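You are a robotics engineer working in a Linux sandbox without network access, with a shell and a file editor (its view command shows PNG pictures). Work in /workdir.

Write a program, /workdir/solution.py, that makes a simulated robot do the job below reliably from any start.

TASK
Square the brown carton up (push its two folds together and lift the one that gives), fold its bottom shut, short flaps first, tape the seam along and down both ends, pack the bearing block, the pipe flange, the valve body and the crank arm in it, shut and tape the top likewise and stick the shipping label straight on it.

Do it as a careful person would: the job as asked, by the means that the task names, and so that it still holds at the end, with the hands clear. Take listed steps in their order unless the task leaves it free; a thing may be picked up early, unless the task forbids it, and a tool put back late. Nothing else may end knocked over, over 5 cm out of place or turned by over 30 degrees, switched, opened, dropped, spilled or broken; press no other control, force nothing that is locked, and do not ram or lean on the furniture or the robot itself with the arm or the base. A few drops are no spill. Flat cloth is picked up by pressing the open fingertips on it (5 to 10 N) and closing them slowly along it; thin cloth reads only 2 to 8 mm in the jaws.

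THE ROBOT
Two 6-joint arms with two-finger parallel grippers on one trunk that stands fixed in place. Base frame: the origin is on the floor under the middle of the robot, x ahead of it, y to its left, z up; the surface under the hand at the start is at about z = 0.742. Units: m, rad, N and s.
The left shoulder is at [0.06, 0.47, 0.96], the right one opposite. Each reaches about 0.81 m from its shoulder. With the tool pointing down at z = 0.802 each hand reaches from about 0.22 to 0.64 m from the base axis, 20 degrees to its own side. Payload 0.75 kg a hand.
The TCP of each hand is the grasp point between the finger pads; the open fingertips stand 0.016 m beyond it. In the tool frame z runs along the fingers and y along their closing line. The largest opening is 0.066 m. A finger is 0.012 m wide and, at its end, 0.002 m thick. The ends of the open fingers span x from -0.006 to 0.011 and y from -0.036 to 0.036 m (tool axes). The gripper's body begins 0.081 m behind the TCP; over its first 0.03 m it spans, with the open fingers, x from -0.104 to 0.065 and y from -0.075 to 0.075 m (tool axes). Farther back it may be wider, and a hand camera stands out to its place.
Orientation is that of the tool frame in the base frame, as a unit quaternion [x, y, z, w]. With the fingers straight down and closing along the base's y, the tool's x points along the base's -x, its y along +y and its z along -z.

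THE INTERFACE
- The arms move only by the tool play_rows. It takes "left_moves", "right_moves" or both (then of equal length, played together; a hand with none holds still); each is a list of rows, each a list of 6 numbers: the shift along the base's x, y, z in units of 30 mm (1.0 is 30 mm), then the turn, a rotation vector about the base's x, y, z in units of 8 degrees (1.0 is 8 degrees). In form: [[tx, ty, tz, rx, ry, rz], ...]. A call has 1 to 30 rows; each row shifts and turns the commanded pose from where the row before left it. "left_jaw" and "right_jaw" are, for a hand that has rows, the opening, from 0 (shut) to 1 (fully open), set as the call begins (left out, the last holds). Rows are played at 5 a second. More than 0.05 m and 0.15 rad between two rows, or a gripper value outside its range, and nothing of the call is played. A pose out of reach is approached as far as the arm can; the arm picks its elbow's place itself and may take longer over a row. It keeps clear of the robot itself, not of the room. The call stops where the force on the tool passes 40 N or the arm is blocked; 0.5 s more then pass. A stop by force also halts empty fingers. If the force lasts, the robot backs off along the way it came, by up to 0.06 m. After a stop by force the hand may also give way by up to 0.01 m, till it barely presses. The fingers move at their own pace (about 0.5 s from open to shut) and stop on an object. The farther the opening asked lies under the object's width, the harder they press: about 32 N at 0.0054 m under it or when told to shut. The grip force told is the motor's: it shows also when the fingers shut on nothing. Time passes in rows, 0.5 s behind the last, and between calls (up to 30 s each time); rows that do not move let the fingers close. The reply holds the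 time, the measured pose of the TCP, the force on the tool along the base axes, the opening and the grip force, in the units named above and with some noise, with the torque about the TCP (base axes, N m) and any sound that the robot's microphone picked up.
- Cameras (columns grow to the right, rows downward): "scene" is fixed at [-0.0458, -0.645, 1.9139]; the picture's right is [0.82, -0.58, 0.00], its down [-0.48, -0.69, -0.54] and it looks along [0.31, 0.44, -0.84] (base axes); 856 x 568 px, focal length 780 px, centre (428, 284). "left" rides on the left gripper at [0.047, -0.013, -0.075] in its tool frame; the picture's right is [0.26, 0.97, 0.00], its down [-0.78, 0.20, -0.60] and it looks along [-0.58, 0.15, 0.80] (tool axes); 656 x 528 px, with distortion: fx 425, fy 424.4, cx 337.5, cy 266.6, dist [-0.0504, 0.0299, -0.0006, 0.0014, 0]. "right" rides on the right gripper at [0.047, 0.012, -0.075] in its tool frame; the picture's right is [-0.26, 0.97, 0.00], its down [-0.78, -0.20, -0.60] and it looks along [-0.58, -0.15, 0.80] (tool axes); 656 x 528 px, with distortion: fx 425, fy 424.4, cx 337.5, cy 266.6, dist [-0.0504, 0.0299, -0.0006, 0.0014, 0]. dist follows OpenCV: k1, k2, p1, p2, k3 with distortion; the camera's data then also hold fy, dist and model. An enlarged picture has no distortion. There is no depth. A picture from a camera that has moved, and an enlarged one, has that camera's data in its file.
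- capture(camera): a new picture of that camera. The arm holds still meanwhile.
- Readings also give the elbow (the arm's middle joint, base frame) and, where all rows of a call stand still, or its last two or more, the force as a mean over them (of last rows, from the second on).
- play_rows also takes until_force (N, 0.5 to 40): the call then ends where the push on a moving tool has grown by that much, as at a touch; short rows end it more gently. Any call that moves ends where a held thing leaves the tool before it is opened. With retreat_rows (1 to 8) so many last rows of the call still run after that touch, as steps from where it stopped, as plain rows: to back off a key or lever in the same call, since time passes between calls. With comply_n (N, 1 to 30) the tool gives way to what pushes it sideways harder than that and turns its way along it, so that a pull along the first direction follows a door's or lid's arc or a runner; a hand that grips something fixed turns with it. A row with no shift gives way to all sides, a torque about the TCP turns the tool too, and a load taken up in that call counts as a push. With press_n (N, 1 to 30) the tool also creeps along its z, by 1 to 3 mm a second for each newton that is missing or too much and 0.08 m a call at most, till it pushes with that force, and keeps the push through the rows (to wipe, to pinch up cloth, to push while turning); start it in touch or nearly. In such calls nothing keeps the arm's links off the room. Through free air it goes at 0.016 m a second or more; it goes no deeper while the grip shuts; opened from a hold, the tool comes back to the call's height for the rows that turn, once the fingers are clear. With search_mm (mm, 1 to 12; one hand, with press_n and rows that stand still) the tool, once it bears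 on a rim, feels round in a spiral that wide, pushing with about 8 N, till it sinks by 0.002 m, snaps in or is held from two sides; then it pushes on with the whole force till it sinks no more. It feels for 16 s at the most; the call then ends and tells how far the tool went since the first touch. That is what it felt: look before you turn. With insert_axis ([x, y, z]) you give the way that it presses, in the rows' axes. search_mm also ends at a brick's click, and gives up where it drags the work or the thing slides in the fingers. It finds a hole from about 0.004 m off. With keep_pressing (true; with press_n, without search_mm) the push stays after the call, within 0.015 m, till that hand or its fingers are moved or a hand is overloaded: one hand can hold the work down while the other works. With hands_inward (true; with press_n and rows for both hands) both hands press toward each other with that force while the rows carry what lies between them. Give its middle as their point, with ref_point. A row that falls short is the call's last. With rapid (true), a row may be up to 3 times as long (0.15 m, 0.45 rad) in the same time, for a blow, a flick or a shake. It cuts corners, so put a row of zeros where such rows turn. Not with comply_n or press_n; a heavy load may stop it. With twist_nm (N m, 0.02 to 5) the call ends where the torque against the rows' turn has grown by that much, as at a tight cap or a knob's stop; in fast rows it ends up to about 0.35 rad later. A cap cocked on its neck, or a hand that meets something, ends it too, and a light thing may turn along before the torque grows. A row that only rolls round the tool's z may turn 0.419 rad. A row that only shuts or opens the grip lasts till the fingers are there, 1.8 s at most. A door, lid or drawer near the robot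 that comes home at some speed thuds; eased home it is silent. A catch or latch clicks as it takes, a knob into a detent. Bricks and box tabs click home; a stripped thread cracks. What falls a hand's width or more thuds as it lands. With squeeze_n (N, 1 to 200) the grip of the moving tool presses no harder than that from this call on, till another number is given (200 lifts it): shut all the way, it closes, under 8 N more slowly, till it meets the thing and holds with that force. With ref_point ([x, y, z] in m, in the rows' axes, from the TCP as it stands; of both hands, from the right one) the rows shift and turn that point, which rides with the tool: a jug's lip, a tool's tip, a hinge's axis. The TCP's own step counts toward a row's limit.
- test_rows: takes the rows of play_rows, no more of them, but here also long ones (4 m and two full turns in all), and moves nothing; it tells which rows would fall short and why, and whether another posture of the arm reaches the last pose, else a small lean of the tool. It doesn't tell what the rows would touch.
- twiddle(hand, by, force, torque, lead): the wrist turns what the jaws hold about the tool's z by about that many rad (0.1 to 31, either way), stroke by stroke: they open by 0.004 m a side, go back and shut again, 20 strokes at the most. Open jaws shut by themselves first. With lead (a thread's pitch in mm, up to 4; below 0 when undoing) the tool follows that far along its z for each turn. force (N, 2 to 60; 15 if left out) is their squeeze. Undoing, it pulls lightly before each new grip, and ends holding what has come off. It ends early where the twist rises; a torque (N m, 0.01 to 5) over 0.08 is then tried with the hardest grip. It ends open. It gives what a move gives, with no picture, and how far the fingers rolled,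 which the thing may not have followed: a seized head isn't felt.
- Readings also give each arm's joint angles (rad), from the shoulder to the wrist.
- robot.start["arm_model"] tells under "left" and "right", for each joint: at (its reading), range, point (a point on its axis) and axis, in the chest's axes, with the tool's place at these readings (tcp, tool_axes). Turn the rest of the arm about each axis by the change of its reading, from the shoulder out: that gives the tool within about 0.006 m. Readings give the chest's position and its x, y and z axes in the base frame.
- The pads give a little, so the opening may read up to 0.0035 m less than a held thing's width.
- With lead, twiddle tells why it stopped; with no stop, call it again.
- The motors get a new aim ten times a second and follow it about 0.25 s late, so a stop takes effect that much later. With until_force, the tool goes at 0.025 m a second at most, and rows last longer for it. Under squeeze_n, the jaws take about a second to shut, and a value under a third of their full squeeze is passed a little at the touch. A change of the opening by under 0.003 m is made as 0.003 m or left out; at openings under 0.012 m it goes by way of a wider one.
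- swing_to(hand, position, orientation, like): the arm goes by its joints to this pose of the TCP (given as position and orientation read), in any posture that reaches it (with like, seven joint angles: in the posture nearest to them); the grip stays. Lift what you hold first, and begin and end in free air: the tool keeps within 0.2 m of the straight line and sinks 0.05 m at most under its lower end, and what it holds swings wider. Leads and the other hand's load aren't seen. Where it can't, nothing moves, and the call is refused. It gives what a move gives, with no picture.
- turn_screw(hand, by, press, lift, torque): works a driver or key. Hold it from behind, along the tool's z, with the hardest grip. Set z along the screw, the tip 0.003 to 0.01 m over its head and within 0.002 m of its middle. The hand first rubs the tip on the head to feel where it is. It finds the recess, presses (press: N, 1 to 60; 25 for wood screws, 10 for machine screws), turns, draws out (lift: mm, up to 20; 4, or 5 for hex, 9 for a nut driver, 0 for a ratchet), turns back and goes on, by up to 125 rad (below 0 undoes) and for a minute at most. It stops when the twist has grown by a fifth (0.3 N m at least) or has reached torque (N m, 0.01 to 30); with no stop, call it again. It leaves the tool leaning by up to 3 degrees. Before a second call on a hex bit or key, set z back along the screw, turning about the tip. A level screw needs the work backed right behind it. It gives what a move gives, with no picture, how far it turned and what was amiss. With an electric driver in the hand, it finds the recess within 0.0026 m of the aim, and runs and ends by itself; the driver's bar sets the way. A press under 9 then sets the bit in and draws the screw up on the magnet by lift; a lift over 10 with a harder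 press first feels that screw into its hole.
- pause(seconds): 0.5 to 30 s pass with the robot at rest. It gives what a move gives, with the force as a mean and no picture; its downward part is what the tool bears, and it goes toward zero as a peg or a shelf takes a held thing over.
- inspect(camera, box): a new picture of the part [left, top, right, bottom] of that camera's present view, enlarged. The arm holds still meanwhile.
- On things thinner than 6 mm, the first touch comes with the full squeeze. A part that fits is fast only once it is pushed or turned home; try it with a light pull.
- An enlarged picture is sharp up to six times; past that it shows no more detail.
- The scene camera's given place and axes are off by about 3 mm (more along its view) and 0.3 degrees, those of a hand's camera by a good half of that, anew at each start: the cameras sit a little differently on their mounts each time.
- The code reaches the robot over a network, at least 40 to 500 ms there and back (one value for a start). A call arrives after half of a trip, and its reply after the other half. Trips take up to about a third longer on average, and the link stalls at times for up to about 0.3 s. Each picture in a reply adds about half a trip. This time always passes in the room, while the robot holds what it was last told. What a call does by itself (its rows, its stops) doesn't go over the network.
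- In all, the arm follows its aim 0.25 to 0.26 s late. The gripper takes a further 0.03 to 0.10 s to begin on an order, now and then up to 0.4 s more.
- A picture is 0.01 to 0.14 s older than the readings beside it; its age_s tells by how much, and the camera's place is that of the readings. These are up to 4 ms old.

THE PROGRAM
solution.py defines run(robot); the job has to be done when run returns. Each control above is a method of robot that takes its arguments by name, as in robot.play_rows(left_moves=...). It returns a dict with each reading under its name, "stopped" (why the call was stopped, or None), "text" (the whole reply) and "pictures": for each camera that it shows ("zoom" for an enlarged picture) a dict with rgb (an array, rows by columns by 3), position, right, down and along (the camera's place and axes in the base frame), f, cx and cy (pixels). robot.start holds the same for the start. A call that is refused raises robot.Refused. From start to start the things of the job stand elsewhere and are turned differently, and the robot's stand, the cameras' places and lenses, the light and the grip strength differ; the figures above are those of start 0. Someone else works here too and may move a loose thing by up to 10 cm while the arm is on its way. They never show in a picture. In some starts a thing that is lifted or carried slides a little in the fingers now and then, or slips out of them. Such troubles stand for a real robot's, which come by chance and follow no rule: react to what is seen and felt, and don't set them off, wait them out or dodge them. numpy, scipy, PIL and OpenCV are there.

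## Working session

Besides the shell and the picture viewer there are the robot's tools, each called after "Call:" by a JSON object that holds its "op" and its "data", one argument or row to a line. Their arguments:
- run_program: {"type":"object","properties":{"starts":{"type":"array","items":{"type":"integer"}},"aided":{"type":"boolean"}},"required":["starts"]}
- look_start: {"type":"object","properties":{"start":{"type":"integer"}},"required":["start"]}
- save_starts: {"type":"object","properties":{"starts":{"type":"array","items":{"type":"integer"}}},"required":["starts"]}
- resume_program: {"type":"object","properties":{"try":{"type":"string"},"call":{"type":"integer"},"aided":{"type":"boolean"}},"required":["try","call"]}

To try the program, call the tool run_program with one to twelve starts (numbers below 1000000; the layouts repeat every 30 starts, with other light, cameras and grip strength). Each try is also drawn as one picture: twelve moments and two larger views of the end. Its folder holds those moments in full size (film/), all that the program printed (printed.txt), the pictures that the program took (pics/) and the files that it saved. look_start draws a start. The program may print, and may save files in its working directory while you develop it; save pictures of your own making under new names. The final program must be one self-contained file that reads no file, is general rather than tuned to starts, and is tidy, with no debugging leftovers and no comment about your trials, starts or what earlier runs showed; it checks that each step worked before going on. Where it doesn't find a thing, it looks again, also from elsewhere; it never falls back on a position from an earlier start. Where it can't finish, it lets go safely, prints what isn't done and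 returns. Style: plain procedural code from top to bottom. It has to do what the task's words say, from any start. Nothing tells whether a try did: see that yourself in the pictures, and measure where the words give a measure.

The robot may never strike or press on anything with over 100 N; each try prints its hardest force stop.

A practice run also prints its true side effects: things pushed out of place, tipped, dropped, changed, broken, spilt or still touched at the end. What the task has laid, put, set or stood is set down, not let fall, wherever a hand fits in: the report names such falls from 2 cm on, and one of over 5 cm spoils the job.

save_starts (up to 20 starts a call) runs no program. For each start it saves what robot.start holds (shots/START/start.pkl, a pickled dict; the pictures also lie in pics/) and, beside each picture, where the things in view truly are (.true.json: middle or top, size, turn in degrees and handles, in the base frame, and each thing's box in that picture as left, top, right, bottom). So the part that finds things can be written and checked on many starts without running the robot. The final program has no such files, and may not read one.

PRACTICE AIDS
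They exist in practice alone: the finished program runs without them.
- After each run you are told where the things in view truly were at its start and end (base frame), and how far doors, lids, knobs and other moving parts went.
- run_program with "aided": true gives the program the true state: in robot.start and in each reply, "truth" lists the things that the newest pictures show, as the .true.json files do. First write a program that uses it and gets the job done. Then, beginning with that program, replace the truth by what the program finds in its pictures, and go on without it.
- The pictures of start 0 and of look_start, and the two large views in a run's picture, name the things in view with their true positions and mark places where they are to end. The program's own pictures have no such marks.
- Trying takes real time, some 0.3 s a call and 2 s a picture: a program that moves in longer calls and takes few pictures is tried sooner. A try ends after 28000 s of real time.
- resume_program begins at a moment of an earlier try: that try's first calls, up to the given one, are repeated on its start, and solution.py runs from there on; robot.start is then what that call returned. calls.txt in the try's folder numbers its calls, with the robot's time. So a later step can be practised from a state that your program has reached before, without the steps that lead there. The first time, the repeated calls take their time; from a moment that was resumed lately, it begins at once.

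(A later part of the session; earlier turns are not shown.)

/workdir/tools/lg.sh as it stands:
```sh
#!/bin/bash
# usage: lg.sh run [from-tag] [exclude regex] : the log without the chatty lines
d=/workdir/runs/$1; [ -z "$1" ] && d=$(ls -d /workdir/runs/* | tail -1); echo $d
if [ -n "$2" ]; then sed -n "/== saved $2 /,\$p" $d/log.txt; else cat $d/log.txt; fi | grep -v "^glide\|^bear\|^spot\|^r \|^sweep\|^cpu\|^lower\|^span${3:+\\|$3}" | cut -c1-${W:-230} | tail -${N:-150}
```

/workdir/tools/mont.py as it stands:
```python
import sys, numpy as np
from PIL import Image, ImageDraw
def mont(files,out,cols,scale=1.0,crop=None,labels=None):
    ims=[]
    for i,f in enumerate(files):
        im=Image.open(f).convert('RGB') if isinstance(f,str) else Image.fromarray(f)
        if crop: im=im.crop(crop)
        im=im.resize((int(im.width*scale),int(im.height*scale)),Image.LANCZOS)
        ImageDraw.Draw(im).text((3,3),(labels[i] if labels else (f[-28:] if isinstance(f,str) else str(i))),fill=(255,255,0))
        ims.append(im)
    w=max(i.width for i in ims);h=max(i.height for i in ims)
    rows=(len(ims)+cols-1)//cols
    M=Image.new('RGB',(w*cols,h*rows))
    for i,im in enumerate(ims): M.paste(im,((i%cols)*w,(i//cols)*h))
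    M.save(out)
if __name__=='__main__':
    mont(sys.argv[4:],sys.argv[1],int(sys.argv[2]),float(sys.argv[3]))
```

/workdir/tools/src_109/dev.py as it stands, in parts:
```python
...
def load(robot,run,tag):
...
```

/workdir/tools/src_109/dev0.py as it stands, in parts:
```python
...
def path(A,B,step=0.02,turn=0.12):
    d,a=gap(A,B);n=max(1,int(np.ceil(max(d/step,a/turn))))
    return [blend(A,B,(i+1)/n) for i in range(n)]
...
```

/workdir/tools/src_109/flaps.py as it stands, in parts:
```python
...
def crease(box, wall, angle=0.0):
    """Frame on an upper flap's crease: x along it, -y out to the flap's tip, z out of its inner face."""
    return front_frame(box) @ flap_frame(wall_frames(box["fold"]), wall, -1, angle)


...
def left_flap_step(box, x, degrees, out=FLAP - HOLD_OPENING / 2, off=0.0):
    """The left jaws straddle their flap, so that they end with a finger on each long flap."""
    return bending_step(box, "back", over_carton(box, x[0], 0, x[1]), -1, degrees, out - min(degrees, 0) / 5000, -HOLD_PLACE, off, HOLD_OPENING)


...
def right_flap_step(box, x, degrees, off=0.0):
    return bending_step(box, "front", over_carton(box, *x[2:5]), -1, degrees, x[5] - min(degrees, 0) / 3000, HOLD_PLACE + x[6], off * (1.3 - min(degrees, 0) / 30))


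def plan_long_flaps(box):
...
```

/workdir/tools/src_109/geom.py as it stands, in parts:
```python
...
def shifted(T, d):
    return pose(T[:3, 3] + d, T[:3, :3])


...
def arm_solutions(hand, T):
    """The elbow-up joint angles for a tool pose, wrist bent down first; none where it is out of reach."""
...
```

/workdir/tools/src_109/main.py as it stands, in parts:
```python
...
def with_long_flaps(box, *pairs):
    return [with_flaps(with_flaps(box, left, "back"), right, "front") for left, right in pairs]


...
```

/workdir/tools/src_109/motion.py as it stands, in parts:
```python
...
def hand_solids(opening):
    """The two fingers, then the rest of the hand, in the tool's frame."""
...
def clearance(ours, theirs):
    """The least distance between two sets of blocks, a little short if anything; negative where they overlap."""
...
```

```bash
cd /workdir; sed -i 's/grep -v "^glide/grep -v "^odd stops so\\|^glide/' tools/lg.sh; W=300 N=200 tools/lg.sh 109_start77 short2 | head -50; ls runs/109_start77/*.png; cat src/dev.py
```

```text
/workdir/runs/109_start77
== saved short2 call 549 t 903.2
swing plan 1.3208 [0.0, 30.0, 90.0, 0.0, -30.0, 90.0]
above [0.383, 0.037, 0.794] -26.0 90 ftf=-44 ktf=-42 ltf=84 lw=88 rtf=91
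start [0.383, 0.037, 0.794] -26.0 90 ftf=-44 ktf=-42 ltf=84 lw=88 rtf=91
swung [0.383, 0.036, 0.794] -26.0 90 ftf=27 ktf=34 ltf=85 lw=89 rtf=91
free [0.381, 0.036, 0.794] -25.0 90 ftf=5 ktf=5 ltf=84 lw=89 rtf=91
shares [0.91, 0.83, 0.54, 0.83, 0.91, 0.71]
carton is upright [0.3515, -0.033] [64.8, 91.0, 4.5, 5.2] 0.91
long plan 1.0224 [-45.0, 180.0, 23.191, -41.3499, 30.9024] [0.041, 0.0055]
above [0.381, 0.036, 0.794] -25.0 90 ftf=5 ktf=5 ltf=84 lw=89 rtf=91
start [0.381, 0.036, 0.794] -25.0 90 ftf=5 ktf=5 ltf=84 lw=89 rtf=91
right down [0.381, 0.037, 0.794] -26.0 90 ftf=5 ktf=90 ltf=90 lw=89 rtf=91
odd stopped in row 5 (right hand): the force on the tool passed its limit at 40 N (the readings are from after the stop); the commanded pose is now the measured one
stopped stopped in row 5 (right hand): the force on the tool passed its limit  [['right', [0.2738, -0.0583, 0.8536], [12.1643, -12.648, 82.0983], [49.2744, 17.8763, 118.8887, 70.0727, 34.091, -23.7205], [0.6, -2.0, 2.0]]]
STOP [0.368, 0.019, 0.794] -25.0 90 ftf=85 ktf=84 ltf=89 lw=89 rtf=91
!! trouble the arms were stopped in row 5 (right hand): the force on the tool passed its limit at 40 N (the readings are from after the stop); the commanded pose is now the measured one
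anchor left [3.0, 2.0, -0.0, -0.0, 0.0, 0.0] None
anchor right [-0.0, -0.0, -1.0, 0.0, 0.0, -0.0] None
shares [0.63, 0.95, 0.95, 0.72, 0.85, 0.63]
carton is upright [0.3391, -0.0502] [65.4, 91.0, 51.2, 50.3] 0.93
long plan 1.0233 [-45.0, 180.0, 23.191, -41.3499, 30.9024] [0.041, 0.0055]
above [0.367, 0.019, 0.794] -25.0 90 ftf=50 ktf=53 ltf=88 lw=89 rtf=91
start [0.367, 0.019, 0.794] -25.0 90 ftf=63 ktf=53 ltf=88 lw=89 rtf=91
right down [0.368, 0.019, 0.794] -25.0 90 ftf=50 ktf=90 ltf=90 lw=89 rtf=91
odd left hand out of reach, approached as far as the arm can: row 3 (row 3: the arm would meet the robot's body; short by 0.004 m and 0.0 rad)
odd stopped in row 6 (right hand): the force on the tool passed its limit at 40 N (the readings are from after the stop); the commanded pose is now the measured one
stopped stopped in row 6 (right hand): the force on the tool passed its limit  [['right', [0.2632, -0.0865, 0.8596], [10.5883, -2.6628, 75.9317], [47.2117, 13.6937, 123.7016, 67.3225, 36.2109, -22.6891], [0.8, -0.6, 1.7]]]
STOP [0.354, -0.013, 0.794] -24.0 84 ftf=87 ktf=88 ltf=90 lw=89 rtf=91
!! trouble the arms were stopped in row 6 (right hand): the force on the tool passed its limit at 40 N (the readings are from after the stop); the commanded pose is now the measured one
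anchor left [1.0, -0.0, 1.0, -0.0, -0.0, 0.0] None
anchor right [-2.0, 3.0, 1.0, 0.0, -0.0, 1.0] None
shares [0.62, 0.92, 0.93, 0.71, 0.84, 0.92]
carton is upright [0.3281, -0.0799] [64.6, 91.0, 53.6, 52.6] 0.91
shift [1.0, 1.0]
held [0.357, -0.012, 0.794] -26.0 90 ftf=52 ktf=53 ltf=88 rtf=91
down [0.383, 0.035, 0.794] -25.0 90 ftf=52 ktf=53 ltf=88 rtf=91
shares [0.95, 0.12]
carton is upright [0.3546, -0.0337] [65.0, 90.8] 0.95
long plan 1.0153 [-45.0, 180.0, 23.191, -41.3499, 30.9024] [0.041, 0.0055]
above [0.383, 0.035, 0.794] -25.0 90 ftf=52 ktf=53 ltf=88 lw=89 rtf=91
start [0.389, 0.041, 0.794] -29.0 90 ftf=64 ktf=53 ltf=88 lw=89 rtf=91
right down [0.385, 0.04, 0.794] -26.0 90 ftf=52 ktf=90 ltf=90 lw=89 rtf=91
odd stopped in row 5 (right hand): the force on the tool passed its limit at 40 N (the readings are from after the stop); the commanded pose is now the measured one
stopped stopped in row 5 (right hand): the force on the tool passed its limit  [['right', [0.279, -0.0578, 0.8515], [10.1123, -14.2073, 84.0921], [48.7014, 18.793, 117.972, 69.6144, 34.7212, -24.0069], [1.1, -0.9, 1.8]]]
STOP [0.373, 0.027, 0.794] -25.0 90 ftf=87 ktf=85 ltf=90 lw=89 rtf=91
!! trouble the arms were stopped in row 5 (right hand): the force on the tool passed its limit at 40 N (the readings are from after the stop); the commanded pose is now the measured one
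anchor left [3.0, 0.0, -1.0, 0.0, -1.0, 0.0] None
anchor right [1.0, 0.0, 1.0, 0.0, -0.0, 0.0] None
shares [0.61, 0.89, 0.94, 0.67, 0.82, 0.94]
runs/109_start77/f_001.png
runs/109_start77/f_002.png
runs/109_start77/f_003.png
runs/109_start77/f_004.png
runs/109_start77/f_005.png
runs/109_start77/f_006.png
runs/109_start77/f_007.png
runs/109_start77/f_008.png
runs/109_start77/f_009.png
runs/109_start77/f_010.png
runs/109_start77/f_011.png
runs/109_start77/f_012.png
runs/109_start77/f_013.png
runs/109_start77/f_014.png
runs/109_start77/f_015.png
runs/109_start77/f_016.png
runs/109_start77/f_017.png
runs/109_start77/f_018.png
runs/109_start77/f_019.png
runs/109_start77/f_020.png
runs/109_start77/f_021.png
runs/109_start77/f_022.png
runs/109_start77/f_023.png
runs/109_start77/f_024.png
runs/109_start77/f_025.png
runs/109_start77/f_026.png
runs/109_start77/f_027.png
runs/109_start77/f_028.png
runs/109_start77/f_029.png
runs/109_start77/f_030.png
runs/109_start77/f_031.png
runs/109_start77/f_032.png
runs/109_start77/f_033.png
runs/109_start77/f_034.png
runs/109_start77/f_035.png
runs/109_start77/f_036.png
runs/109_start77/f_037.png
runs/109_start77/f_038.png
runs/109_start77/f_039.png
runs/109_start77/f_040.png
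runs/109_start77/f_041.png
runs/109_start77/f_042.png
runs/109_start77/f_043.png
runs/109_start77/f_044.png
runs/109_start77/f_045.png
runs/109_start77/f_046.png
runs/109_start77/f_047.png
runs/109_start77/f_048.png
runs/109_start77/f_049.png
runs/109_start77/film.png
runs/109_start77/s_001_STOP.png
runs/109_start77/s_002_STOP.png
runs/109_start77/s_003_STOP.png
runs/109_start77/s_004_STOP.png
runs/109_start77/s_005_FAILED.png
import pickle,sys,os,json
import motion
from motion import *
LOG=[None]
def fmt(x):
    if isinstance(x,np.ndarray): return np.round(x,4).tolist() if x.dtype.kind=='f' else x.tolist()
    if isinstance(x,(float,np.floating)): return round(float(x),4)
    if isinstance(x,(tuple,list)): return [fmt(y) for y in x]
    if isinstance(x,dict): return {k:fmt(y) for k,y in x.items()}
    return x
def L(*a):
    if LOG[0] is None: LOG[0]=open('log.txt','w')
    print(*[fmt(x) for x in a],file=LOG[0],flush=True)
def hook():
    for m in list(sys.modules.values()):
        if getattr(m,'__file__','') and str(m.__file__).startswith('/workdir/src') and hasattr(m,'note'): m.note=L; m.peek=peek_; m.show_fit=show_fit_; m.bear_note=bear_note_; m.odd_note=odd_note_; m.tape_pictures=tape_pictures_; m.true_side=true_side_
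def save(S,tag):
    n=S['robot']._n-1+S.get('call0',0)
    d={k:v for k,v in S.items() if k not in('robot','views')}
    d['call0']=n
    d['scene']={k:v for k,v in d['scene'].items() if k in('rgb','T','f','c','camera','read')}
    pickle.dump(d,open(f'state_{tag}.pkl','wb')); L('== saved',tag,'call',n,'t',S['reply']['t'])
def load(robot,run,tag):
    S=pickle.load(open(f'/workdir/runs/{run}/state_{tag}.pkl','rb')); S['robot']=robot
    if 'joints' not in S:
        S['joints']={h:read_joints(S['reply'],h)+offsets(S,h) for h in HANDS};S['heading']={h:np.zeros(6) for h in HANDS}
    for k in('push','pushing'): S.setdefault(k,{h:np.zeros(3) for h in HANDS})
    if int(run[:3])<68:
        for h in HANDS: S['bias'][h][3:]=S['bias'][h][3:]@S['aim'][h][:3,:3]
    S.setdefault('point',{h:TIP for h in HANDS});S.setdefault('load',{h:(TIP,0.0) for h in HANDS})
    if int(run[:3])<73:
        for h in HANDS:
            S['bias'][h]=np.zeros(6);O=orders_for(S,h,[S['aim'][h]])[0][0];A=S['order'][h]
            S['bias'][h]=np.concatenate([A[:3,3]-O[:3,3],rotvec(O[:3,:3].T@A[:3,:3])])
    S.setdefault('scene known',True);S.setdefault('grip',None);S.setdefault('taken',{});S.setdefault("gun's place",S['things'].get('tape gun'))
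    return S
def truth(r):
    return {t['name'].replace('brown carton ',''):t for t in r.get('truth',[])}
def show(S,tag='',hands=HANDS):
    r=S['reply']
    for h in hands: L(tag,h,'t',r['t'],'tip',tip(S,h),'lag',(lag(S,h)[:3]*1000).round(1),(lag(S,h)[3:]/DEG).round(1),'F',r[h+'_contact_force'],'w',width(S,h))
def angles(S,tag='',r=None):
    t=truth(r or S['reply'])
    c=t.get('brown carton',{})
    if c: CARTON[0]=c
    up=c and c['centre'][2]<.83 and abs(c['tilt']-90)<30
    L(tag,c.get('centre'),c.get('yaw'),c.get('tilt'),' '.join(sorted(''.join(w[0] if w!='back' else 'k' for w in k.split())+'=%.0f'%v['now'] for k,v in t.items() if 'now' in v and abs(v['now'])>2.5 and k not in('back wall','right wall') and not (up and 'bottom' in k and abs(v['now']-90)<4))))
def snap(S,tag,c=(0.42,0,0.8),r=0.22,cams=()):
    uv=project(S['scene'],np.array(c)+block((-r*0.7,-r,-0.06),(r*0.7,r,r*0.5)))
    h,w=S['scene']['rgb'].shape[:2]
    k=min(1,max(np.ptp(uv[:,0])/w,np.ptp(uv[:,1])/h,1/6));size=k*vec(w,h)
    co=np.clip((uv.min(0)+uv.max(0)-size)/2,0,vec(w,h)-size)
    rr=S['robot'].inspect(camera='scene',box=[int(v) for v in (*co,*(co+size))])
    S['snapn']=S.get('snapn',0)+1
    cv2.imwrite(f"s_{S['snapn']:03d}_{tag}.png",rr['pictures']['zoom']['rgb'][...,::-1])
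    for cam in cams:
        cv2.imwrite(f"s_{S['snapn']:03d}_{tag}_{cam}.png",S['robot'].capture(camera=cam)['pictures'][cam]['rgb'][...,::-1])
    if 'truth' in rr: angles(S,tag,rr)
    return rr
def fold(S,tag='',cams=()):
    t=truth(snap(S,tag,cams=cams))
    return t['left wall']['now'] if 'left wall' in t else t['right wall']['now'] if 'right wall' in t else 180-t['back wall']['now']
def draw(v,groups):
    im=v['rgb'].copy()
    im[v['hidden']>0]=im[v['hidden']>0]//2+np.array([0,0,60],'u1')
    for name,sol in groups:
        s=(line_samples if sol.shape[1]==2 else outline_samples)(v,v['T'],sol,3)
        if len(s):
            for p in project(v,edge_points(sol.reshape(-1,3),s)): cv2.circle(im,(int(round(p[0])),int(round(p[1]))),1,(255,0,255),-1)
    return im
NF=[0]
def show_fit_(views,groups):
    NF[0]+=1
    cv2.imwrite(f'f_{NF[0]:03d}.png',np.hstack([cv2.resize(draw(v,groups),(int(v['rgb'].shape[1]*400/v['rgb'].shape[0]),400),interpolation=cv2.INTER_AREA) for v in views])[...,::-1])
def true_things(start):
    d=pickle.load(open('/workdir/tools/layouts.pkl','rb'))[start%30]
    return {n:t for n,t in d.items() if 'carton' not in n}
def true_obstacles(start):
    out=[]
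    for n,t in true_things(start).items():
        s=np.array(t['size'])/2;lo,hi=t['foot_top_z']
        if abs(t['tilt']-90)<30: s=s[[0,2,1]]
        out.append(at(pose((*t['centre'][:2],0),rz(t['yaw']*DEG)),block((-s[0],-s[1],lo),(s[0],s[1],hi))))
    return np.array(out)
def keep_view(v,tag):
    pickle.dump({k:v[k] for k in v if k in('rgb','T','f','c','camera','read','hidden','joints','jitter')},open(f'view_{tag}.pkl','wb'))
    cv2.imwrite(f's_v_{tag}.png',v['rgb'][...,::-1])
def load_view(path):
    v=pickle.load(open(path,'rb'))
    soft=cv2.GaussianBlur(v['rgb'].astype(np.float32),(0,0),0.7);log=np.log(soft+6)
    v.update(soft=soft,red=log[...,0]-log[...,1],blue=log[...,2]-log[...,1],light=log[...,1]);return v
def fake_things(S,start):
    from things import SHAPES,remember,thing_frame
    T=true_things(start);S['things']={};S['solids']={};S.setdefault('packed',[])
    for n in SHAPES:
        t=T.get(n) or T.get({'label':'shipping label','tape gun':'red tape gun'}.get(n))
        if t is None: t={'centre':{'tape gun':(.55,-.37),'valve body':(.3,.5),'label':(.58,.3)}[n],'yaw':-90 if n=='label' else 0}
        remember(S,n,thing_frame(*t['centre'][:2],(t['yaw']+90*(n=='label'))*DEG))
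TAGS='seen square up short1 tape1 over open packed short2 tape2 label'.split()
PICS=[False]
def peek_(S,tag,**k):
    if PICS[0] or tag in('STOP','FAILED'): snap(S,tag,**k)
    else: angles(S,tag)
def drive(robot,steps,first=None,last=None,run=None,pics=False,tags=None):
    import traceback,time,motion,main
    names=tags or TAGS; PICS[0]=pics
    S=load(robot,run,first) if first else motion.begin(robot)
    for n,(_,f) in list(zip(names,steps))[names.index(first)+1 if first else 0:names.index(last)+1 if last else None]:
        t0=time.process_time()
        try: f(S)
        except Exception as e:
            L('!! FAILED',n,repr(e),traceback.format_exc()[-600:] if not isinstance(e,Trouble) else '')
            print('FAILED',n,repr(e)); snap(S,'FAILED'); return S
        if n=='seen' and os.path.exists('/workdir/tools/CARD'): snap(S,'card',c=(0.78,0.0,0.85),r=0.2)
        save(S,n); L('cpu',round(time.process_time()-t0,1))
    if not last: main.clear_hands(S); snap(S,'end')
    return S
def bear_note_(S,k):
    r=lambda v:' '.join('%.1f'%x for x in v)
    angles(S,'bear %d L %s | %s R %s | %s'%(k,r(S['push']['left']),r(lag(S,'left')[:3]*1000),r(S['push']['right']),r(lag(S,'right')[:3]*1000)))
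def tape_strip(box,views,tag):
    from seam import seam_points
    P=seam_points(box,np.arange(-.215,.215,.0005),np.arange(-.06,.06,.0005))
    cv2.imwrite(f't_{tag}.png',np.vstack([sample(v['rgb'],project(v,P)).transpose(1,0,2) for v in views])[...,::-1])

def tape_pictures_(S,box):
    from seam import end_view
    box=box|{'flaps':box['flaps']|{k:np.pi/2 for k in (('front',-1),('back',-1),('left',-1),('right',-1))}}
    vs=[end_view(S,box,e) for e in (-1,1)]; tag=box['stance'][:2]
    for v,e in zip(vs,'ab'): keep_view(v,tag+e)
    pickle.dump(box,open(f'box_{tag}.pkl','wb')); tape_strip(box,vs,tag)

CARTON=[None]
def true_side_(S):
    t=truth(S['reply']); g=t.get('red tape gun'); c=t.get('brown carton') or CARTON[0]
    if not g or not c: return '?'
    a=c['yaw']*DEG; yh=vec(-np.sin(a),np.cos(a),0); up=1 if abs(wrap(a-150*DEG))<1.5 else -1
    G=tool(S,'right')@inv(S['grip']); dy=wrap((g['yaw']-c['yaw']+180)*DEG+np.pi*(up<0)); flat=abs(G[2,0])<.8
    return '[y %.0f %s]'%(((np.array(g['centre'])-c['centre'])@yh*up-.0768*up-(.15*np.sin(dy) if flat else .1415*np.sin((g['tilt']-90)*DEG)))*1000,'yaw %.0f'%(dy/DEG) if flat else 't%s'%g['tilt'])

def odd_note_(S):
    for l in S['reply']['text'].split('\n'):
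        if l.strip() and not l.startswith(('t:','left_','right_','chest','truth','heard: rip','heard: snap','left joints allow','right joints allow')): L('odd',l[:200])
```

```bash
cd /workdir; python3 tools/mont.py /tmp/m.png 2 0.9 runs/109_start77/s_001_STOP.png runs/109_start77/s_003_STOP.png; grep -v "^odd stops" runs/109_start77/log.txt | sed -n '/== saved short2/,$p' | grep -n "" | sed -n 18,50p | cut -c1-200; echo; grep -v "^odd stops" runs/109_start88/log.txt | grep -B24 -A3 "^stopped" | cut -c1-220
```

```text
18:long plan 1.0224 [-45.0, 180.0, 23.191, -41.3499, 30.9024] [0.041, 0.0055]
19:above [0.381, 0.036, 0.794] -25.0 90 ftf=5 ktf=5 ltf=84 lw=89 rtf=91
20:start [0.381, 0.036, 0.794] -25.0 90 ftf=5 ktf=5 ltf=84 lw=89 rtf=91
21:bear 0 L 0.0 0.0 0.0 | 0.7 0.2 -0.5 R 0.0 0.0 0.0 | -0.2 0.9 0.5 [0.381, 0.036, 0.794] -25.0 90 ftf=5 ktf=5 ltf=84 lw=89 rtf=91
22:bear 1 L -0.4 -1.2 -0.4 | 0.1 -0.7 -0.7 R 0.6 1.5 -0.3 | 0.2 -0.1 0.8 [0.381, 0.036, 0.794] -25.0 90 ftf=7 ktf=14 ltf=84 lw=89 rtf=91
23:bear 2 L -0.6 -2.3 -0.9 | 0.0 -0.3 -0.7 R 1.1 2.4 -1.0 | -0.1 0.6 1.5 [0.381, 0.036, 0.794] -25.0 90 ftf=11 ktf=27 ltf=84 lw=89 rtf=91
24:bear 3 L -0.9 -3.2 -1.5 | -0.0 -1.0 -0.6 R 1.5 3.4 -2.4 | 0.1 1.0 1.6 [0.381, 0.036, 0.794] -25.0 90 ftf=14 ktf=40 ltf=85 lw=89 rtf=91
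25:bear 4 L -0.7 -3.5 -1.8 | 0.2 -0.5 -0.6 R 1.7 3.8 -3.9 | -0.3 0.2 2.8 [0.381, 0.036, 0.794] -25.0 90 ftf=15 ktf=54 ltf=87 lw=89 rtf=91
26:bear 5 L -0.3 -3.2 -1.6 | 1.1 1.5 -0.3 R 1.3 2.9 -4.7 | 0.1 1.0 3.7 [0.381, 0.036, 0.794] -25.0 90 ftf=18 ktf=68 ltf=88 lw=89 rtf=91
27:bear 6 L 0.2 -1.9 -1.2 | 0.3 0.4 -0.4 R 0.6 1.7 -4.2 | 0.3 1.6 2.0 [0.381, 0.036, 0.794] -25.0 90 ftf=12 ktf=78 ltf=89 lw=89 rtf=91
28:bear 7 L 0.7 -0.9 -1.1 | -1.4 -0.6 0.2 R 0.1 0.8 -5.0 | -0.6 -0.7 0.1 [0.381, 0.037, 0.794] -26.0 90 ftf=7 ktf=89 ltf=90 lw=89 rtf=91
29:bear 8 L 0.4 -0.9 -1.0 | -1.8 -0.9 0.1 R -0.0 0.5 -4.9 | -0.8 -1.1 0.2 [0.381, 0.037, 0.794] -26.0 90 ftf=6 ktf=89 ltf=90 lw=89 rtf=91
30:right down [0.381, 0.037, 0.794] -26.0 90 ftf=5 ktf=90 ltf=90 lw=89 rtf=91
31:bear 0 L -0.5 -1.0 -0.3 | 0.0 -1.1 -0.6 R -0.0 -0.0 -14.0 | -1.2 -1.8 1.8 [0.381, 0.037, 0.794] -26.0 90 ftf=18 ktf=90 ltf=90 lw=89 rtf=91
32:bear 1 L -0.7 -2.1 -1.3 | 0.5 -1.0 0.4 R -0.0 -0.0 -14.0 | -1.1 -1.8 1.8 [0.381, 0.037, 0.794] -26.0 90 ftf=30 ktf=90 ltf=90 lw=89 rtf=91
33:bear 2 L -0.7 -2.9 -2.4 | 0.7 -0.3 1.7 R -0.0 -0.0 -14.0 | -1.2 -1.7 1.8 [0.381, 0.037, 0.794] -26.0 90 ftf=44 ktf=90 ltf=90 lw=89 rtf=91
34:bear 3 L -0.7 -3.1 -3.4 | 0.3 -0.2 0.4 R -0.0 -0.0 -14.0 | -1.1 -1.7 1.8 [0.381, 0.037, 0.794] -26.0 90 ftf=55 ktf=90 ltf=90 lw=89 rtf=91
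35:bear 4 L -0.4 -2.7 -4.4 | 2.3 2.4 -1.6 R -0.0 -0.0 -14.0 | -1.1 -1.7 1.8 [0.381, 0.037, 0.794] -26.0 90 ftf=67 ktf=90 ltf=90 lw=89 rtf=91
36:bear 5 L 0.3 -1.4 -5.0 | 1.6 1.1 -2.4 R -0.0 -0.0 -14.0 | -1.1 -1.8 1.8 [0.381, 0.037, 0.794] -26.0 90 ftf=77 ktf=90 ltf=90 lw=89 rtf=91
37:bear 6 L 0.9 -0.5 -5.6 | 0.1 0.2 -1.5 R -0.0 -0.0 -14.0 | -1.2 -1.8 1.8 [0.381, 0.037, 0.794] -26.0 90 ftf=89 ktf=90 ltf=90 lw=89 rtf=91
38:bear 7 L 1.0 -0.5 -6.0 | 0.1 0.1 -0.7 R -0.0 -0.0 -14.0 | -1.2 -1.8 1.8 [0.381, 0.037, 0.794] -26.0 90 ftf=90 ktf=90 ltf=90 lw=89 rtf=91
39:odd stopped in row 5 (right hand): the force on the tool passed its limit at 40 N (the readings are from after the stop); the commanded pose is now the measured one
40:stopped stopped in row 5 (right hand): the force on the tool passed its limit  [['right', [0.2738, -0.0583, 0.8536], [12.1643, -12.648, 82.0983], [49.2744, 17.8763, 118.8887, 70.0727, 34.091, -23.7
41:STOP [0.368, 0.019, 0.794] -25.0 90 ftf=85 ktf=84 ltf=89 lw=89 rtf=91
42:!! trouble the arms were stopped in row 5 (right hand): the force on the tool passed its limit at 40 N (the readings are from after the stop); the commanded pose is now the measured one
43:anchor left [3.0, 2.0, -0.0, -0.0, 0.0, 0.0] None
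44:anchor right [-0.0, -0.0, -1.0, 0.0, 0.0, -0.0] None
45:shares [0.63, 0.95, 0.95, 0.72, 0.85, 0.63]
46:carton is upright [0.3391, -0.0502] [65.4, 91.0, 51.2, 50.3] 0.93
47:long plan 1.0233 [-45.0, 180.0, 23.191, -41.3499, 30.9024] [0.041, 0.0055]
48:above [0.367, 0.019, 0.794] -25.0 90 ftf=50 ktf=53 ltf=88 lw=89 rtf=91
49:start [0.367, 0.019, 0.794] -25.0 90 ftf=63 ktf=53 ltf=88 lw=89 rtf=91
50:bear 0 L 0.0 0.0 0.0 | -0.7 0.4 -0.5 R 0.0 0.0 0.0 | 3.2 0.8 0.3 [0.367, 0.019, 0.794] -25.0 90 ftf=70 ktf=53 ltf=89 lw=89 rtf=91

shares [0.88, 0.83, 0.58, 0.83, 0.87, 0.63]
carton is upright [0.4074, -0.0365] [69.5, 90.9, 5.7, 4.7] 0.88
long plan 1.0185 [-45.0, 180.0, 23.191, -41.3499, 30.9024] [0.041, 0.0055]
above [0.428, 0.033, 0.794] -21.0 90 ftf=5 ktf=6 ltf=84 lw=89 rtf=87
start [0.428, 0.033, 0.794] -21.0 90 ftf=5 ktf=6 ltf=84 lw=89 rtf=87
bear 0 L 0.0 0.0 0.0 | -1.2 -1.9 0.6 R 0.0 0.0 0.0 | 0.4 -0.0 0.7 [0.428, 0.033, 0.794] -21.0 90 ftf=5 ktf=6 ltf=84 lw=89 rtf=87
bear 1 L -0.5 -1.4 -0.1 | 1.1 -0.7 0.5 R 0.5 1.2 -0.2 | -0.6 0.7 1.8 [0.428, 0.034, 0.794] -21.0 90 ftf=7 ktf=18 ltf=84 lw=89 rtf=87
bear 2 L -0.4 -2.3 -0.3 | 1.0 -0.5 0.3 R 0.8 2.3 -0.7 | -0.5 1.6 3.1 [0.428, 0.034, 0.794] -21.0 90 ftf=10 ktf=31 ltf=84 lw=89 rtf=87
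bear 3 L -0.4 -3.4 -0.7 | 1.0 -0.6 0.6 R 1.2 3.5 -1.7 | -0.3 1.9 2.9 [0.428, 0.034, 0.794] -21.0 90 ftf=15 ktf=43 ltf=85 lw=89 rtf=88
bear 4 L -0.2 -3.9 -0.8 | 1.1 -0.2 0.7 R 1.3 4.0 -2.8 | -0.5 0.8 3.6 [0.428, 0.034, 0.794] -21.0 90 ftf=17 ktf=57 ltf=87 lw=89 rtf=88
bear 5 L 0.2 -3.4 -0.3 | 1.7 1.7 1.1 R 0.9 3.4 -3.5 | -0.4 1.4 2.4 [0.428, 0.034, 0.794] -21.0 90 ftf=20 ktf=67 ltf=88 lw=89 rtf=89
bear 6 L 0.7 -2.0 0.4 | -0.3 0.4 0.1 R 0.5 2.3 -3.3 | -0.5 1.0 -0.3 [0.429, 0.034, 0.794] -21.0 90 ftf=14 ktf=75 ltf=88 lw=89 rtf=89
bear 7 L 0.9 -1.0 0.6 | -2.6 -0.9 -0.5 R -0.0 1.2 -4.7 | -0.7 0.5 0.6 [0.429, 0.034, 0.794] -21.0 90 ftf=5 ktf=87 ltf=90 lw=89 rtf=90
bear 8 L 0.5 -0.9 0.6 | -2.9 -1.4 -0.9 R -0.1 1.3 -4.6 | -0.5 -0.1 0.6 [0.429, 0.035, 0.794] -22.0 90 ftf=5 ktf=88 ltf=90 lw=89 rtf=90
right down [0.429, 0.035, 0.794] -22.0 90 ftf=5 ktf=90 ltf=90 lw=89 rtf=90
bear 0 L -0.4 -1.0 -0.3 | -0.2 -1.2 -1.2 R -0.0 -0.0 -14.0 | -0.8 -1.2 2.5 [0.429, 0.035, 0.794] -22.0 90 ftf=18 ktf=90 ltf=90 lw=89 rtf=90
bear 1 L -0.5 -2.2 -1.5 | 0.2 -0.4 -0.6 R -0.0 -0.0 -14.0 | -0.9 -0.9 3.0 [0.429, 0.035, 0.795] -22.0 90 ftf=30 ktf=90 ltf=90 lw=89 rtf=90
bear 2 L -0.6 -2.9 -2.8 | 0.5 -0.7 0.7 R -0.0 -0.0 -14.0 | -0.8 -0.9 3.0 [0.429, 0.035, 0.795] -22.0 90 ftf=43 ktf=90 ltf=90 lw=89 rtf=90
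bear 3 L -0.5 -3.2 -4.0 | 0.6 -1.1 1.8 R -0.0 -0.0 -14.0 | -0.9 -0.9 3.0 [0.429, 0.035, 0.795] -22.0 90 ftf=56 ktf=90 ltf=90 lw=89 rtf=90
bear 4 L -0.1 -2.9 -4.8 | 3.1 2.0 -0.2 R -0.0 -0.0 -14.0 | -0.9 -0.9 3.0 [0.429, 0.035, 0.794] -22.0 90 ftf=68 ktf=90 ltf=90 lw=89 rtf=90
bear 5 L 0.5 -1.8 -5.1 | 2.4 1.4 -1.1 R -0.0 -0.0 -14.0 | -0.9 -1.0 3.0 [0.429, 0.035, 0.794] -22.0 90 ftf=78 ktf=90 ltf=90 lw=89 rtf=90
bear 6 L 1.2 -0.7 -5.4 | 1.2 0.0 -1.7 R -0.0 -0.0 -14.0 | -1.0 -1.0 3.0 [0.429, 0.035, 0.794] -22.0 90 ftf=89 ktf=90 ltf=90 lw=89 rtf=90
bear 7 L 1.5 -1.0 -5.9 | 1.0 0.0 -0.8 R -0.0 -0.0 -14.0 | -1.0 -1.0 3.0 [0.429, 0.035, 0.794] -22.0 90 ftf=90 ktf=90 ltf=90 lw=89 rtf=90
odd stopped in row 5 (right hand): the force on the tool passed its limit at 40 N (the readings are from after the stop); the commanded pose is now the measured one
stopped stopped in row 5 (right hand): the force on the tool passed its limit  [['right', [0.3317, -0.063, 0.8535], [13.3073, -16.5769, 82.2998], [39.1903, 24.5226, 107.4869, 65.8901, 46.5242, -18.6784], [0.9, 0.6, 2.7]]
STOP [0.414, 0.021, 0.794] -21.0 90 ftf=86 ktf=86 ltf=90 lw=89 rtf=90
!! trouble the arms were stopped in row 5 (right hand): the force on the tool passed its limit at 40 N (the readings are from after the stop); the commanded pose is now the measured one
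anchor left [2.0, 0.0, 1.0, -0.0, -0.0, -0.0] None
```

View /tmp/m.png

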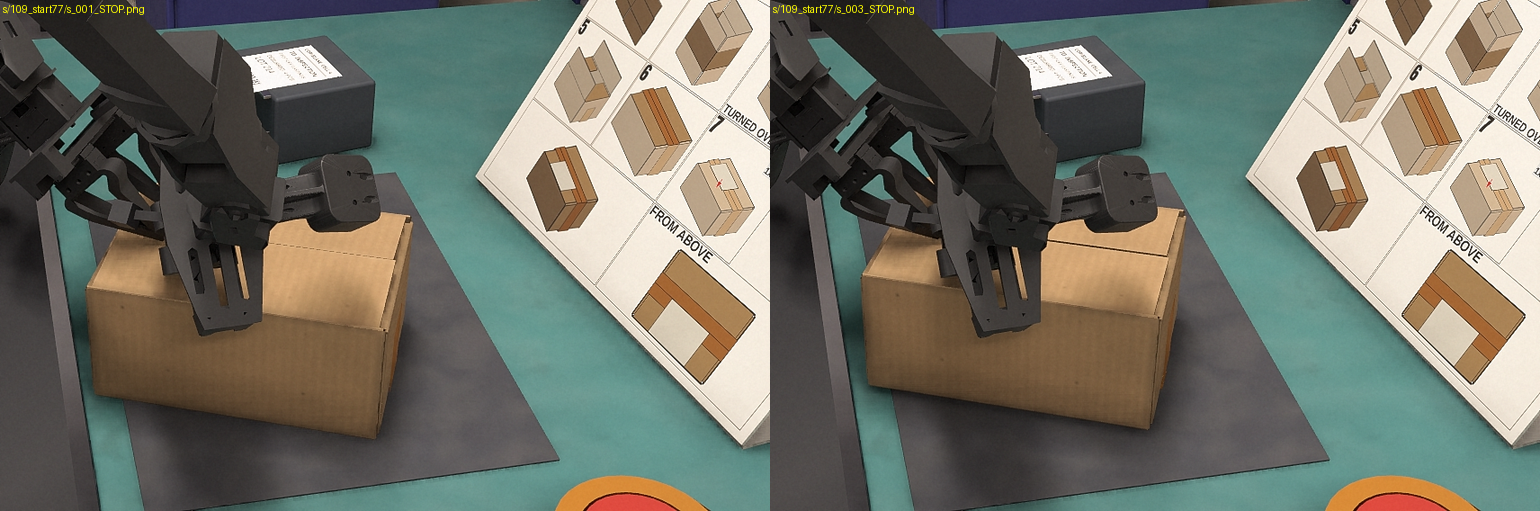

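```bash
cd /workdir; cat > /tmp/a.py <<'EOF'
import sys; sys.path[:0]=['/workdir/src','/workdir/tools']
from main import *
import pickle
S=pickle.load(open('runs/109_start77/state_short2.pkl','rb'))
box=with_long_flaps(S['box'],(5,5))[0]
x=plan_long_flaps(box); print(x[:5]/DEG,x[5:])
A=left_flap_step(box,x,90)[0];B=right_flap_step(box,x,90)[0]
for s in np.linspace(0,1,8):
    C=shifted(B,s*(0.06*EZ-0.04*B[:3,2]))
    hs=at(C,hand_solids(0.0)); ls=at(A,hand_solids(HOLD_OPENING))
    M=np.array([[clearance(h[None],l[None]) for l in ls] for h in hs])
    print(round(s,2),round(M.min(),4),np.unravel_index(M.argmin(),M.shape), arm_solutions('right',C)[0]/DEG)
EOF
python3 /tmp/a.py; grep -h "^long plan" runs/10[3-9]*/log.txt | cut -d' ' -f4- | sort | uniq -c | sort -rn | head -30
```

```text
[-45.         180.          16.62310474 -44.65200501  39.11711979] [0.04076844 0.00547122]
0.0 0.0118 (np.int64(0), np.int64(0)) [ 51.59010643  18.83467152 120.68384345  94.67407669  23.94051677
 -47.58502386]
0.14 0.0127 (np.int64(0), np.int64(0)) [ 51.20563052  16.51653215 121.14180775  90.19144135  24.11578983
 -42.99325477]
0.29 0.018 (np.int64(0), np.int64(0)) [ 50.8132176   14.2328062  121.48647309  85.63168487  24.4557348
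 -38.30457434]
0.43 0.0242 (np.int64(0), np.int64(0)) [ 50.41265731  11.98964849 121.71710425  81.07659657  24.97181267
 -33.60099802]
0.57 0.0304 (np.int64(0), np.int64(0)) [ 50.00373366   9.79337817 121.83319405  76.60760523  25.6699077
 -28.96422003]
0.71 0.0366 (np.int64(0), np.int64(0)) [ 49.58622494   7.650371   121.83448256  72.29832907  26.55020506
 -24.46814848]
0.86 0.0394 (np.int64(0), np.int64(5)) [ 49.1599037    5.5669488  121.72096686  68.20882009  27.60768251
 -20.17313285]
1.0 0.0409 (np.int64(0), np.int64(5)) [ 48.72453667   3.54927076 121.49290121  64.38248342  28.83306088
 -16.12286483]
     11 [-45.0, 180.0, 16.6231, -44.652, 39.1171] [0.0408, 0.0055]
      5 [-45.0, 180.0, 23.191, -41.3499, 30.9024] [0.041, 0.0055]
      3 [-45.0, 180.0, 18.382, -40.9631, 5.6441] [0.0404, 0.0055]
      3 [-45.0, 0.0, 18.7727, -35.9105, 192.6714] [0.0408, 0.0051]
      2 [-45.0, 0.0, 17.452, -36.8697, 189.3048] [0.0402, 0.0055]
      1 [-45.0, 180.0, 7.1127, -43.2088, 188.5594] [0.0408, 0.006]
      1 [-45.0, 180.0, 27.9371, -29.9764, 194.1562] [0.0406, 0.0046]
      1 [-45.0, 180.0, 27.4894, -30.8935, 192.5115] [0.041, 0.0055]
      1 [-45.0, 180.0, 24.2632, -31.4562, 193.0909] [0.0408, 0.0053]
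      1 [-45.0, 180.0, 19.8275, -42.5602, 38.5981] [0.041, 0.0055]
      1 [-45.0, 180.0, 19.3956, -40.156, 8.4307] [0.0413, 0.0053]
      1 [-45.0, 180.0, 18.5647, -33.8877, 193.7093] [0.0404, 0.0044]
      1 [-45.0, 180.0, 18.2123, -38.3268, 19.4518] [0.0422, 0.0058]
      1 [-45.0, 180.0, 17.0652, -38.0341, 10.0757] [0.0406, 0.0055]
      1 [-45.0, 180.0, 16.6231, -44.6487, 38.5981] [0.0408, 0.0055]
      1 [-45.0, 180.0, 15.4062, -35.7534, 193.2777] [0.0407, 0.0053]
      1 [-45.0, 180.0, 14.9361, -33.8911, 196.2861] [0.0417, 0.0043]
      1 [-45.0, 180.0, 14.6111, -36.8704, 194.78] [0.0409, 0.0061]
      1 [-45.0, 180.0, 13.0398, -37.5178, 184.8476] [0.0402, 0.0068]
      1 [-45.0, 180.0, 12.4137, -35.1428, 192.8707] [0.041, 0.0049]
      1 [-45.0, 180.0, 12.3124, -39.0999, 182.1714] [0.0404, 0.0068]
      1 [-45.0, 180.0, 12.0724, -37.8505, 183.7348] [0.0399, 0.0073]
      1 [-45.0, 180.0, 11.6279, -34.8586, 193.8987] [0.0409, 0.0057]
      1 [-45.0, 180.0, 10.8018, -44.3791, 17.0787] [0.0406, 0.0012]
      1 [-45.0, 180.0, 10.6905, -36.1192, 195.002] [0.0411, 0.0057]
      1 [-45.0, 0.0, 21.2556, -35.4531, 192.2489] [0.0408, 0.0058]
      1 [-45.0, 0.0, 20.1402, -35.932, 192.3044] [0.0404, 0.0063]
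      1 [-45.0, 0.0, 19.3397, -36.0382, 192.5635] [0.0409, 0.0065]
      1 [-45.0, 0.0, 19.0734, -35.5927, 192.6262] [0.0403, 0.0056]
      1 [-45.0, 0.0, 18.9882, -36.5588, 192.4615] [0.0407, 0.0061]
```

```bash
cd /workdir; grep -c "^long plan.*23.191" runs/10[3-9]*/log.txt | grep -v ":0"; cat > /tmp/a.py <<'EOF'
import sys; sys.path[:0]=['/workdir/src','/workdir/tools']
from main import *
import pickle
S=pickle.load(open('runs/109_start77/state_short2.pkl','rb'))
box=with_long_flaps(S['box'],(5,5))[0]
np.set_printoptions(precision=3,suppress=True)
for xx in ([-45.0, 180.0, 23.191, -41.3499, 30.9024],[-45.0, 180.0, 16.6231, -44.652, 39.1171],[-45.0, 180.0, 18.382, -40.9631, 5.6441],[-45.0, 180.0, 27.9371, -29.9764, 194.1562],[-45.0, 180.0, 19.8275, -42.5602, 38.5981]):
  x=np.append(np.array(xx)*DEG,[.041,.0055])
  A=left_flap_step(box,x,90)[0];B=right_flap_step(box,x,90)[0]
  print(xx,'x z',B[2,0],'y z',B[2,1],'z',B[:3,2],'tips',at(A,TIP),at(B,TIP))
  F=crease(box,'front',np.pi/2)
  print('  finger corners in flap frame',at(inv(F)@B,hand_solids(0.)[0])[BOX_CORNERS[:,2]>0]*1000)
  for s in (0,.15,.3,.6,1):
    C=shifted(B,s*(0.06*EZ-0.04*B[:3,2]))
    hs=at(C,hand_solids(0.0)); ls=at(A,hand_solids(HOLD_OPENING))
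    M=np.array([[clearance(h[None],l[None]) for l in ls] for h in hs])
    print('  ',round(s,2),round(M.min(),4),np.unravel_index(M.argmin(),M.shape), arm_solutions('right',C)[0]/DEG)
EOF
python3 /tmp/a.py; sed -n 1,60p src/carton.py
```

```text
runs/109_start77/log.txt:4
runs/109_start88/log.txt:1
[-45.0, 180.0, 23.191, -41.3499, 30.9024] x z -0.02076941161373497 y z 0.7359132947690485 z [-0.047  0.735 -0.677] tips [ 0.295 -0.003  0.851] [ 0.287 -0.039  0.849]
  finger corners in flap frame [[-53.325 -44.034  -4.207]
 [-54.392 -45.762  -6.415]
 [-63.675 -37.966  -3.958]
 [-64.742 -39.695  -6.165]]
   0 0.0136 (np.int64(0), np.int64(0)) [ 48.549  21.135 116.944  82.851  31.699 -27.401]
   0.15 0.0129 (np.int64(0), np.int64(0)) [ 48.053  18.858 117.322  79.568  32.323 -23.958]
   0.3 0.016 (np.int64(0), np.int64(0)) [ 47.548  16.627 117.577  76.314  33.085 -20.518]
   0.6 0.0273 (np.int64(0), np.int64(0)) [ 46.511  12.324 117.717  70.047  35.028 -13.797]
   1 0.0439 (np.int64(0), np.int64(5)) [ 45.073   6.994 117.133  62.536  38.465  -5.515]
[-45.0, 180.0, 16.6231, -44.652, 39.1171] x z -0.2369038423914827 y z 0.6999928722621441 z [ 0.067  0.736 -0.674] tips [ 0.295 -0.003  0.851] [ 0.287 -0.039  0.85 ]
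  finger corners in flap frame [[-53.626 -44.197  -6.693]
 [-55.195 -45.656  -8.793]
 [-63.374 -37.803  -3.85 ]
 [-64.943 -39.261  -5.95 ]]
   0 0.0116 (np.int64(0), np.int64(0)) [ 51.594  18.865 120.63   94.624  23.936 -47.528]
   0.15 0.0128 (np.int64(0), np.int64(0)) [ 51.19   16.433 121.109  89.919  24.126 -42.707]
   0.3 0.0185 (np.int64(0), np.int64(0)) [ 50.778  14.039 121.462  85.133  24.498 -37.784]
   0.6 0.0315 (np.int64(0), np.int64(0)) [ 49.926   9.395 121.791  75.699  25.832 -28.012]
   1 0.0407 (np.int64(0), np.int64(5)) [ 48.731   3.587 121.443  64.362  28.834 -16.096]
[-45.0, 180.0, 18.382, -40.9631, 5.6441] x z 0.22424882424137654 y z 0.6692836515669753 z [ 0.018  0.706 -0.708] tips [ 0.295 -0.003  0.851] [ 0.287 -0.039  0.85 ]
  finger corners in flap frame [[-52.757 -42.097  -3.758]
 [-52.712 -44.326  -5.766]
 [-64.243 -39.903  -6.449]
 [-64.199 -42.131  -8.457]]
   0 0.0119 (np.int64(0), np.int64(0)) [ 50.777  19.431 118.05   81.142  25.93   -0.382]
   0.15 0.0148 (np.int64(0), np.int64(0)) [ 50.359  17.097 118.409  77.017  26.588   3.879]
   0.3 0.0184 (np.int64(0), np.int64(0)) [ 49.933  14.81  118.641  72.977  27.414   8.078]
   0.6 0.0274 (np.int64(0), np.int64(0)) [ 49.056  10.403 118.726  65.379  29.57   16.06 ]
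   1 0.0405 (np.int64(0), np.int64(5)) [ 47.835   4.952 118.052  56.679  33.413  25.408]
[-45.0, 180.0, 27.9371, -29.9764, 194.1562] x z -0.3161807279347877 y z -0.5744871546188265 z [-0.195  0.626 -0.755] tips [ 0.295 -0.003  0.851] [ 0.287 -0.039  0.85 ]
  finger corners in flap frame [[-63.835 -39.014  -7.268]
 [-63.54  -36.576  -5.544]
 [-53.165 -42.986  -3.473]
 [-52.871 -40.548  -1.75 ]]
   0 0.0137 (np.int64(1), np.int64(0)) [  48.164   23.112  108.208   58.495   41.334 -163.623]
   0.15 0.0149 (np.int64(1), np.int64(0)) [  47.675   21.171  108.187   56.562   42.702 -161.448]
   0.3 0.0204 (np.int64(1), np.int64(0)) [  47.181   19.294  108.041   54.723   44.164 -159.338]
   0.6 0.0338 (np.int64(0), np.int64(0)) [  46.178   15.756  107.374   51.351   47.348 -155.336]
   1 0.0398 (np.int64(1), np.int64(5)) [  44.81    11.536  105.713   47.523   52.075 -150.488]
[-45.0, 180.0, 19.8275, -42.5602, 38.5981] x z -0.1720700485385169 y z 0.7102367477535497 z [ 0.009  0.731 -0.683] tips [ 0.295 -0.003  0.851] [ 0.287 -0.039  0.85 ]
  finger corners in flap frame [[-53.621 -44.337  -5.946]
 [-55.102 -45.842  -8.076]
 [-63.379 -37.663  -3.881]
 [-64.859 -39.169  -6.011]]
   0 0.0117 (np.int64(0), np.int64(0)) [ 50.113  19.834 118.517  86.215  27.585 -38.471]
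   0.15 0.0128 (np.int64(0), np.int64(0)) [ 49.664  17.49  118.925  82.293  28.082 -34.41 ]
   0.3 0.0174 (np.int64(0), np.int64(0)) [ 49.206  15.19  119.209  78.39   28.737 -30.343]
   0.6 0.0291 (np.int64(0), np.int64(0)) [ 48.264  10.745 119.401  70.866  30.541 -22.421]
   1 0.0418 (np.int64(0), np.int64(5)) [ 46.95    5.223 118.878  61.938  33.932 -12.815]
from survey import *

# ---------------------------------------------------------------- finding the carton in any stance

FLAP_KEYS = [(wall, end) for end in (-1, 1) for wall in WALLS]
UPPER_FLAPS = FLAP_KEYS[:4]
SHUT = np.pi / 2


def carton_state(stance, x, y, yaw, fold=np.pi / 2, flaps=None):
    return {"stance": stance, "place": vec(x, y, yaw), "fold": fold, "flaps": dict(flaps or {})}


def middle_frame(box):
    """Frame in the middle between the walls, with the axes of the carton's own."""
    x, y, yaw = box["place"]
    tip_, z = {"lying": (0.0, BOARD + WIDTH / 2 * np.sin(box["fold"])), "bottom up": (-np.pi / 2, HALF_LONG + FLAP),
               "upright": (-np.pi / 2, HALF_LONG + BOARD / 2)}[box["stance"]]
    return pose((x, y, MAT_Z + z), rz(yaw - np.pi / 2) @ rot(EX * tip_))


def front_frame(box):
    return middle_frame(box) @ pose(-WIDTH / 2 * vec(np.cos(box["fold"]), 0, np.sin(box["fold"])))


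def box_solids(box):
    return carton_solids(front_frame(box), box["fold"], box["flaps"])


def surface_points(solids, count=5):
    """Points spread through a set of blocks."""
    share = np.random.default_rng(0).uniform(0.04, 0.96, (len(solids), count * count, 3))
    return (solids[:, :1] + np.einsum("kni,kij->knj", share, solids[:, [4, 2, 1]] - solids[:, :1])).reshape(-1, 3)


def best_place(views, name, points, centre, shifts, turns):
    """The shift and turn about the centre that put the most of the points on the colour in all views, and that share."""
    best = (-1.0, None, None)
    for turn in turns:
        moved = ((points - centre) @ rz(turn).T + centre)[None] + shifts[:, None]
        total = 0.0
        for view in views:
            known = np.where(view["hidden"] > 0, np.float32(0.6), colour(view, name))
            total = total + sample(cv2.copyMakeBorder(known, 1, 1, 1, 1, cv2.BORDER_CONSTANT, value=0.5), project(view, moved) + 1).mean(1)
        total = total / len(views) - 0.05 * np.linalg.norm(shifts, axis=1) - 0.01 * abs(turn)
        best = max(best, (total.max(), shifts[np.argmax(total)], turn), key=lambda b: b[0])
    return best[1], best[2], best[0]


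def searched(box, views):
    """The carton moved to where the views show its colour."""
    shift, turn, _ = best_place(views, "card", surface_points(box_solids(box), 3), middle_frame(box)[:3, 3], shift_grid(0.13, 0.013), np.arange(-40, 41, 8) * DEG)
    return box | {"place": box["place"] + (*shift[:2], turn)}


def fit_carton(S, box, views, loose=(), fold_spread=0.1):
    """Fit the carton's place, the angle of its walls and of the loose flaps. Returns it and the share of its outline that agrees."""
    def state(x):
        return carton_state(box["stance"], *x[:4], box["flaps"] | dict(zip(loose, x[4:])))
```

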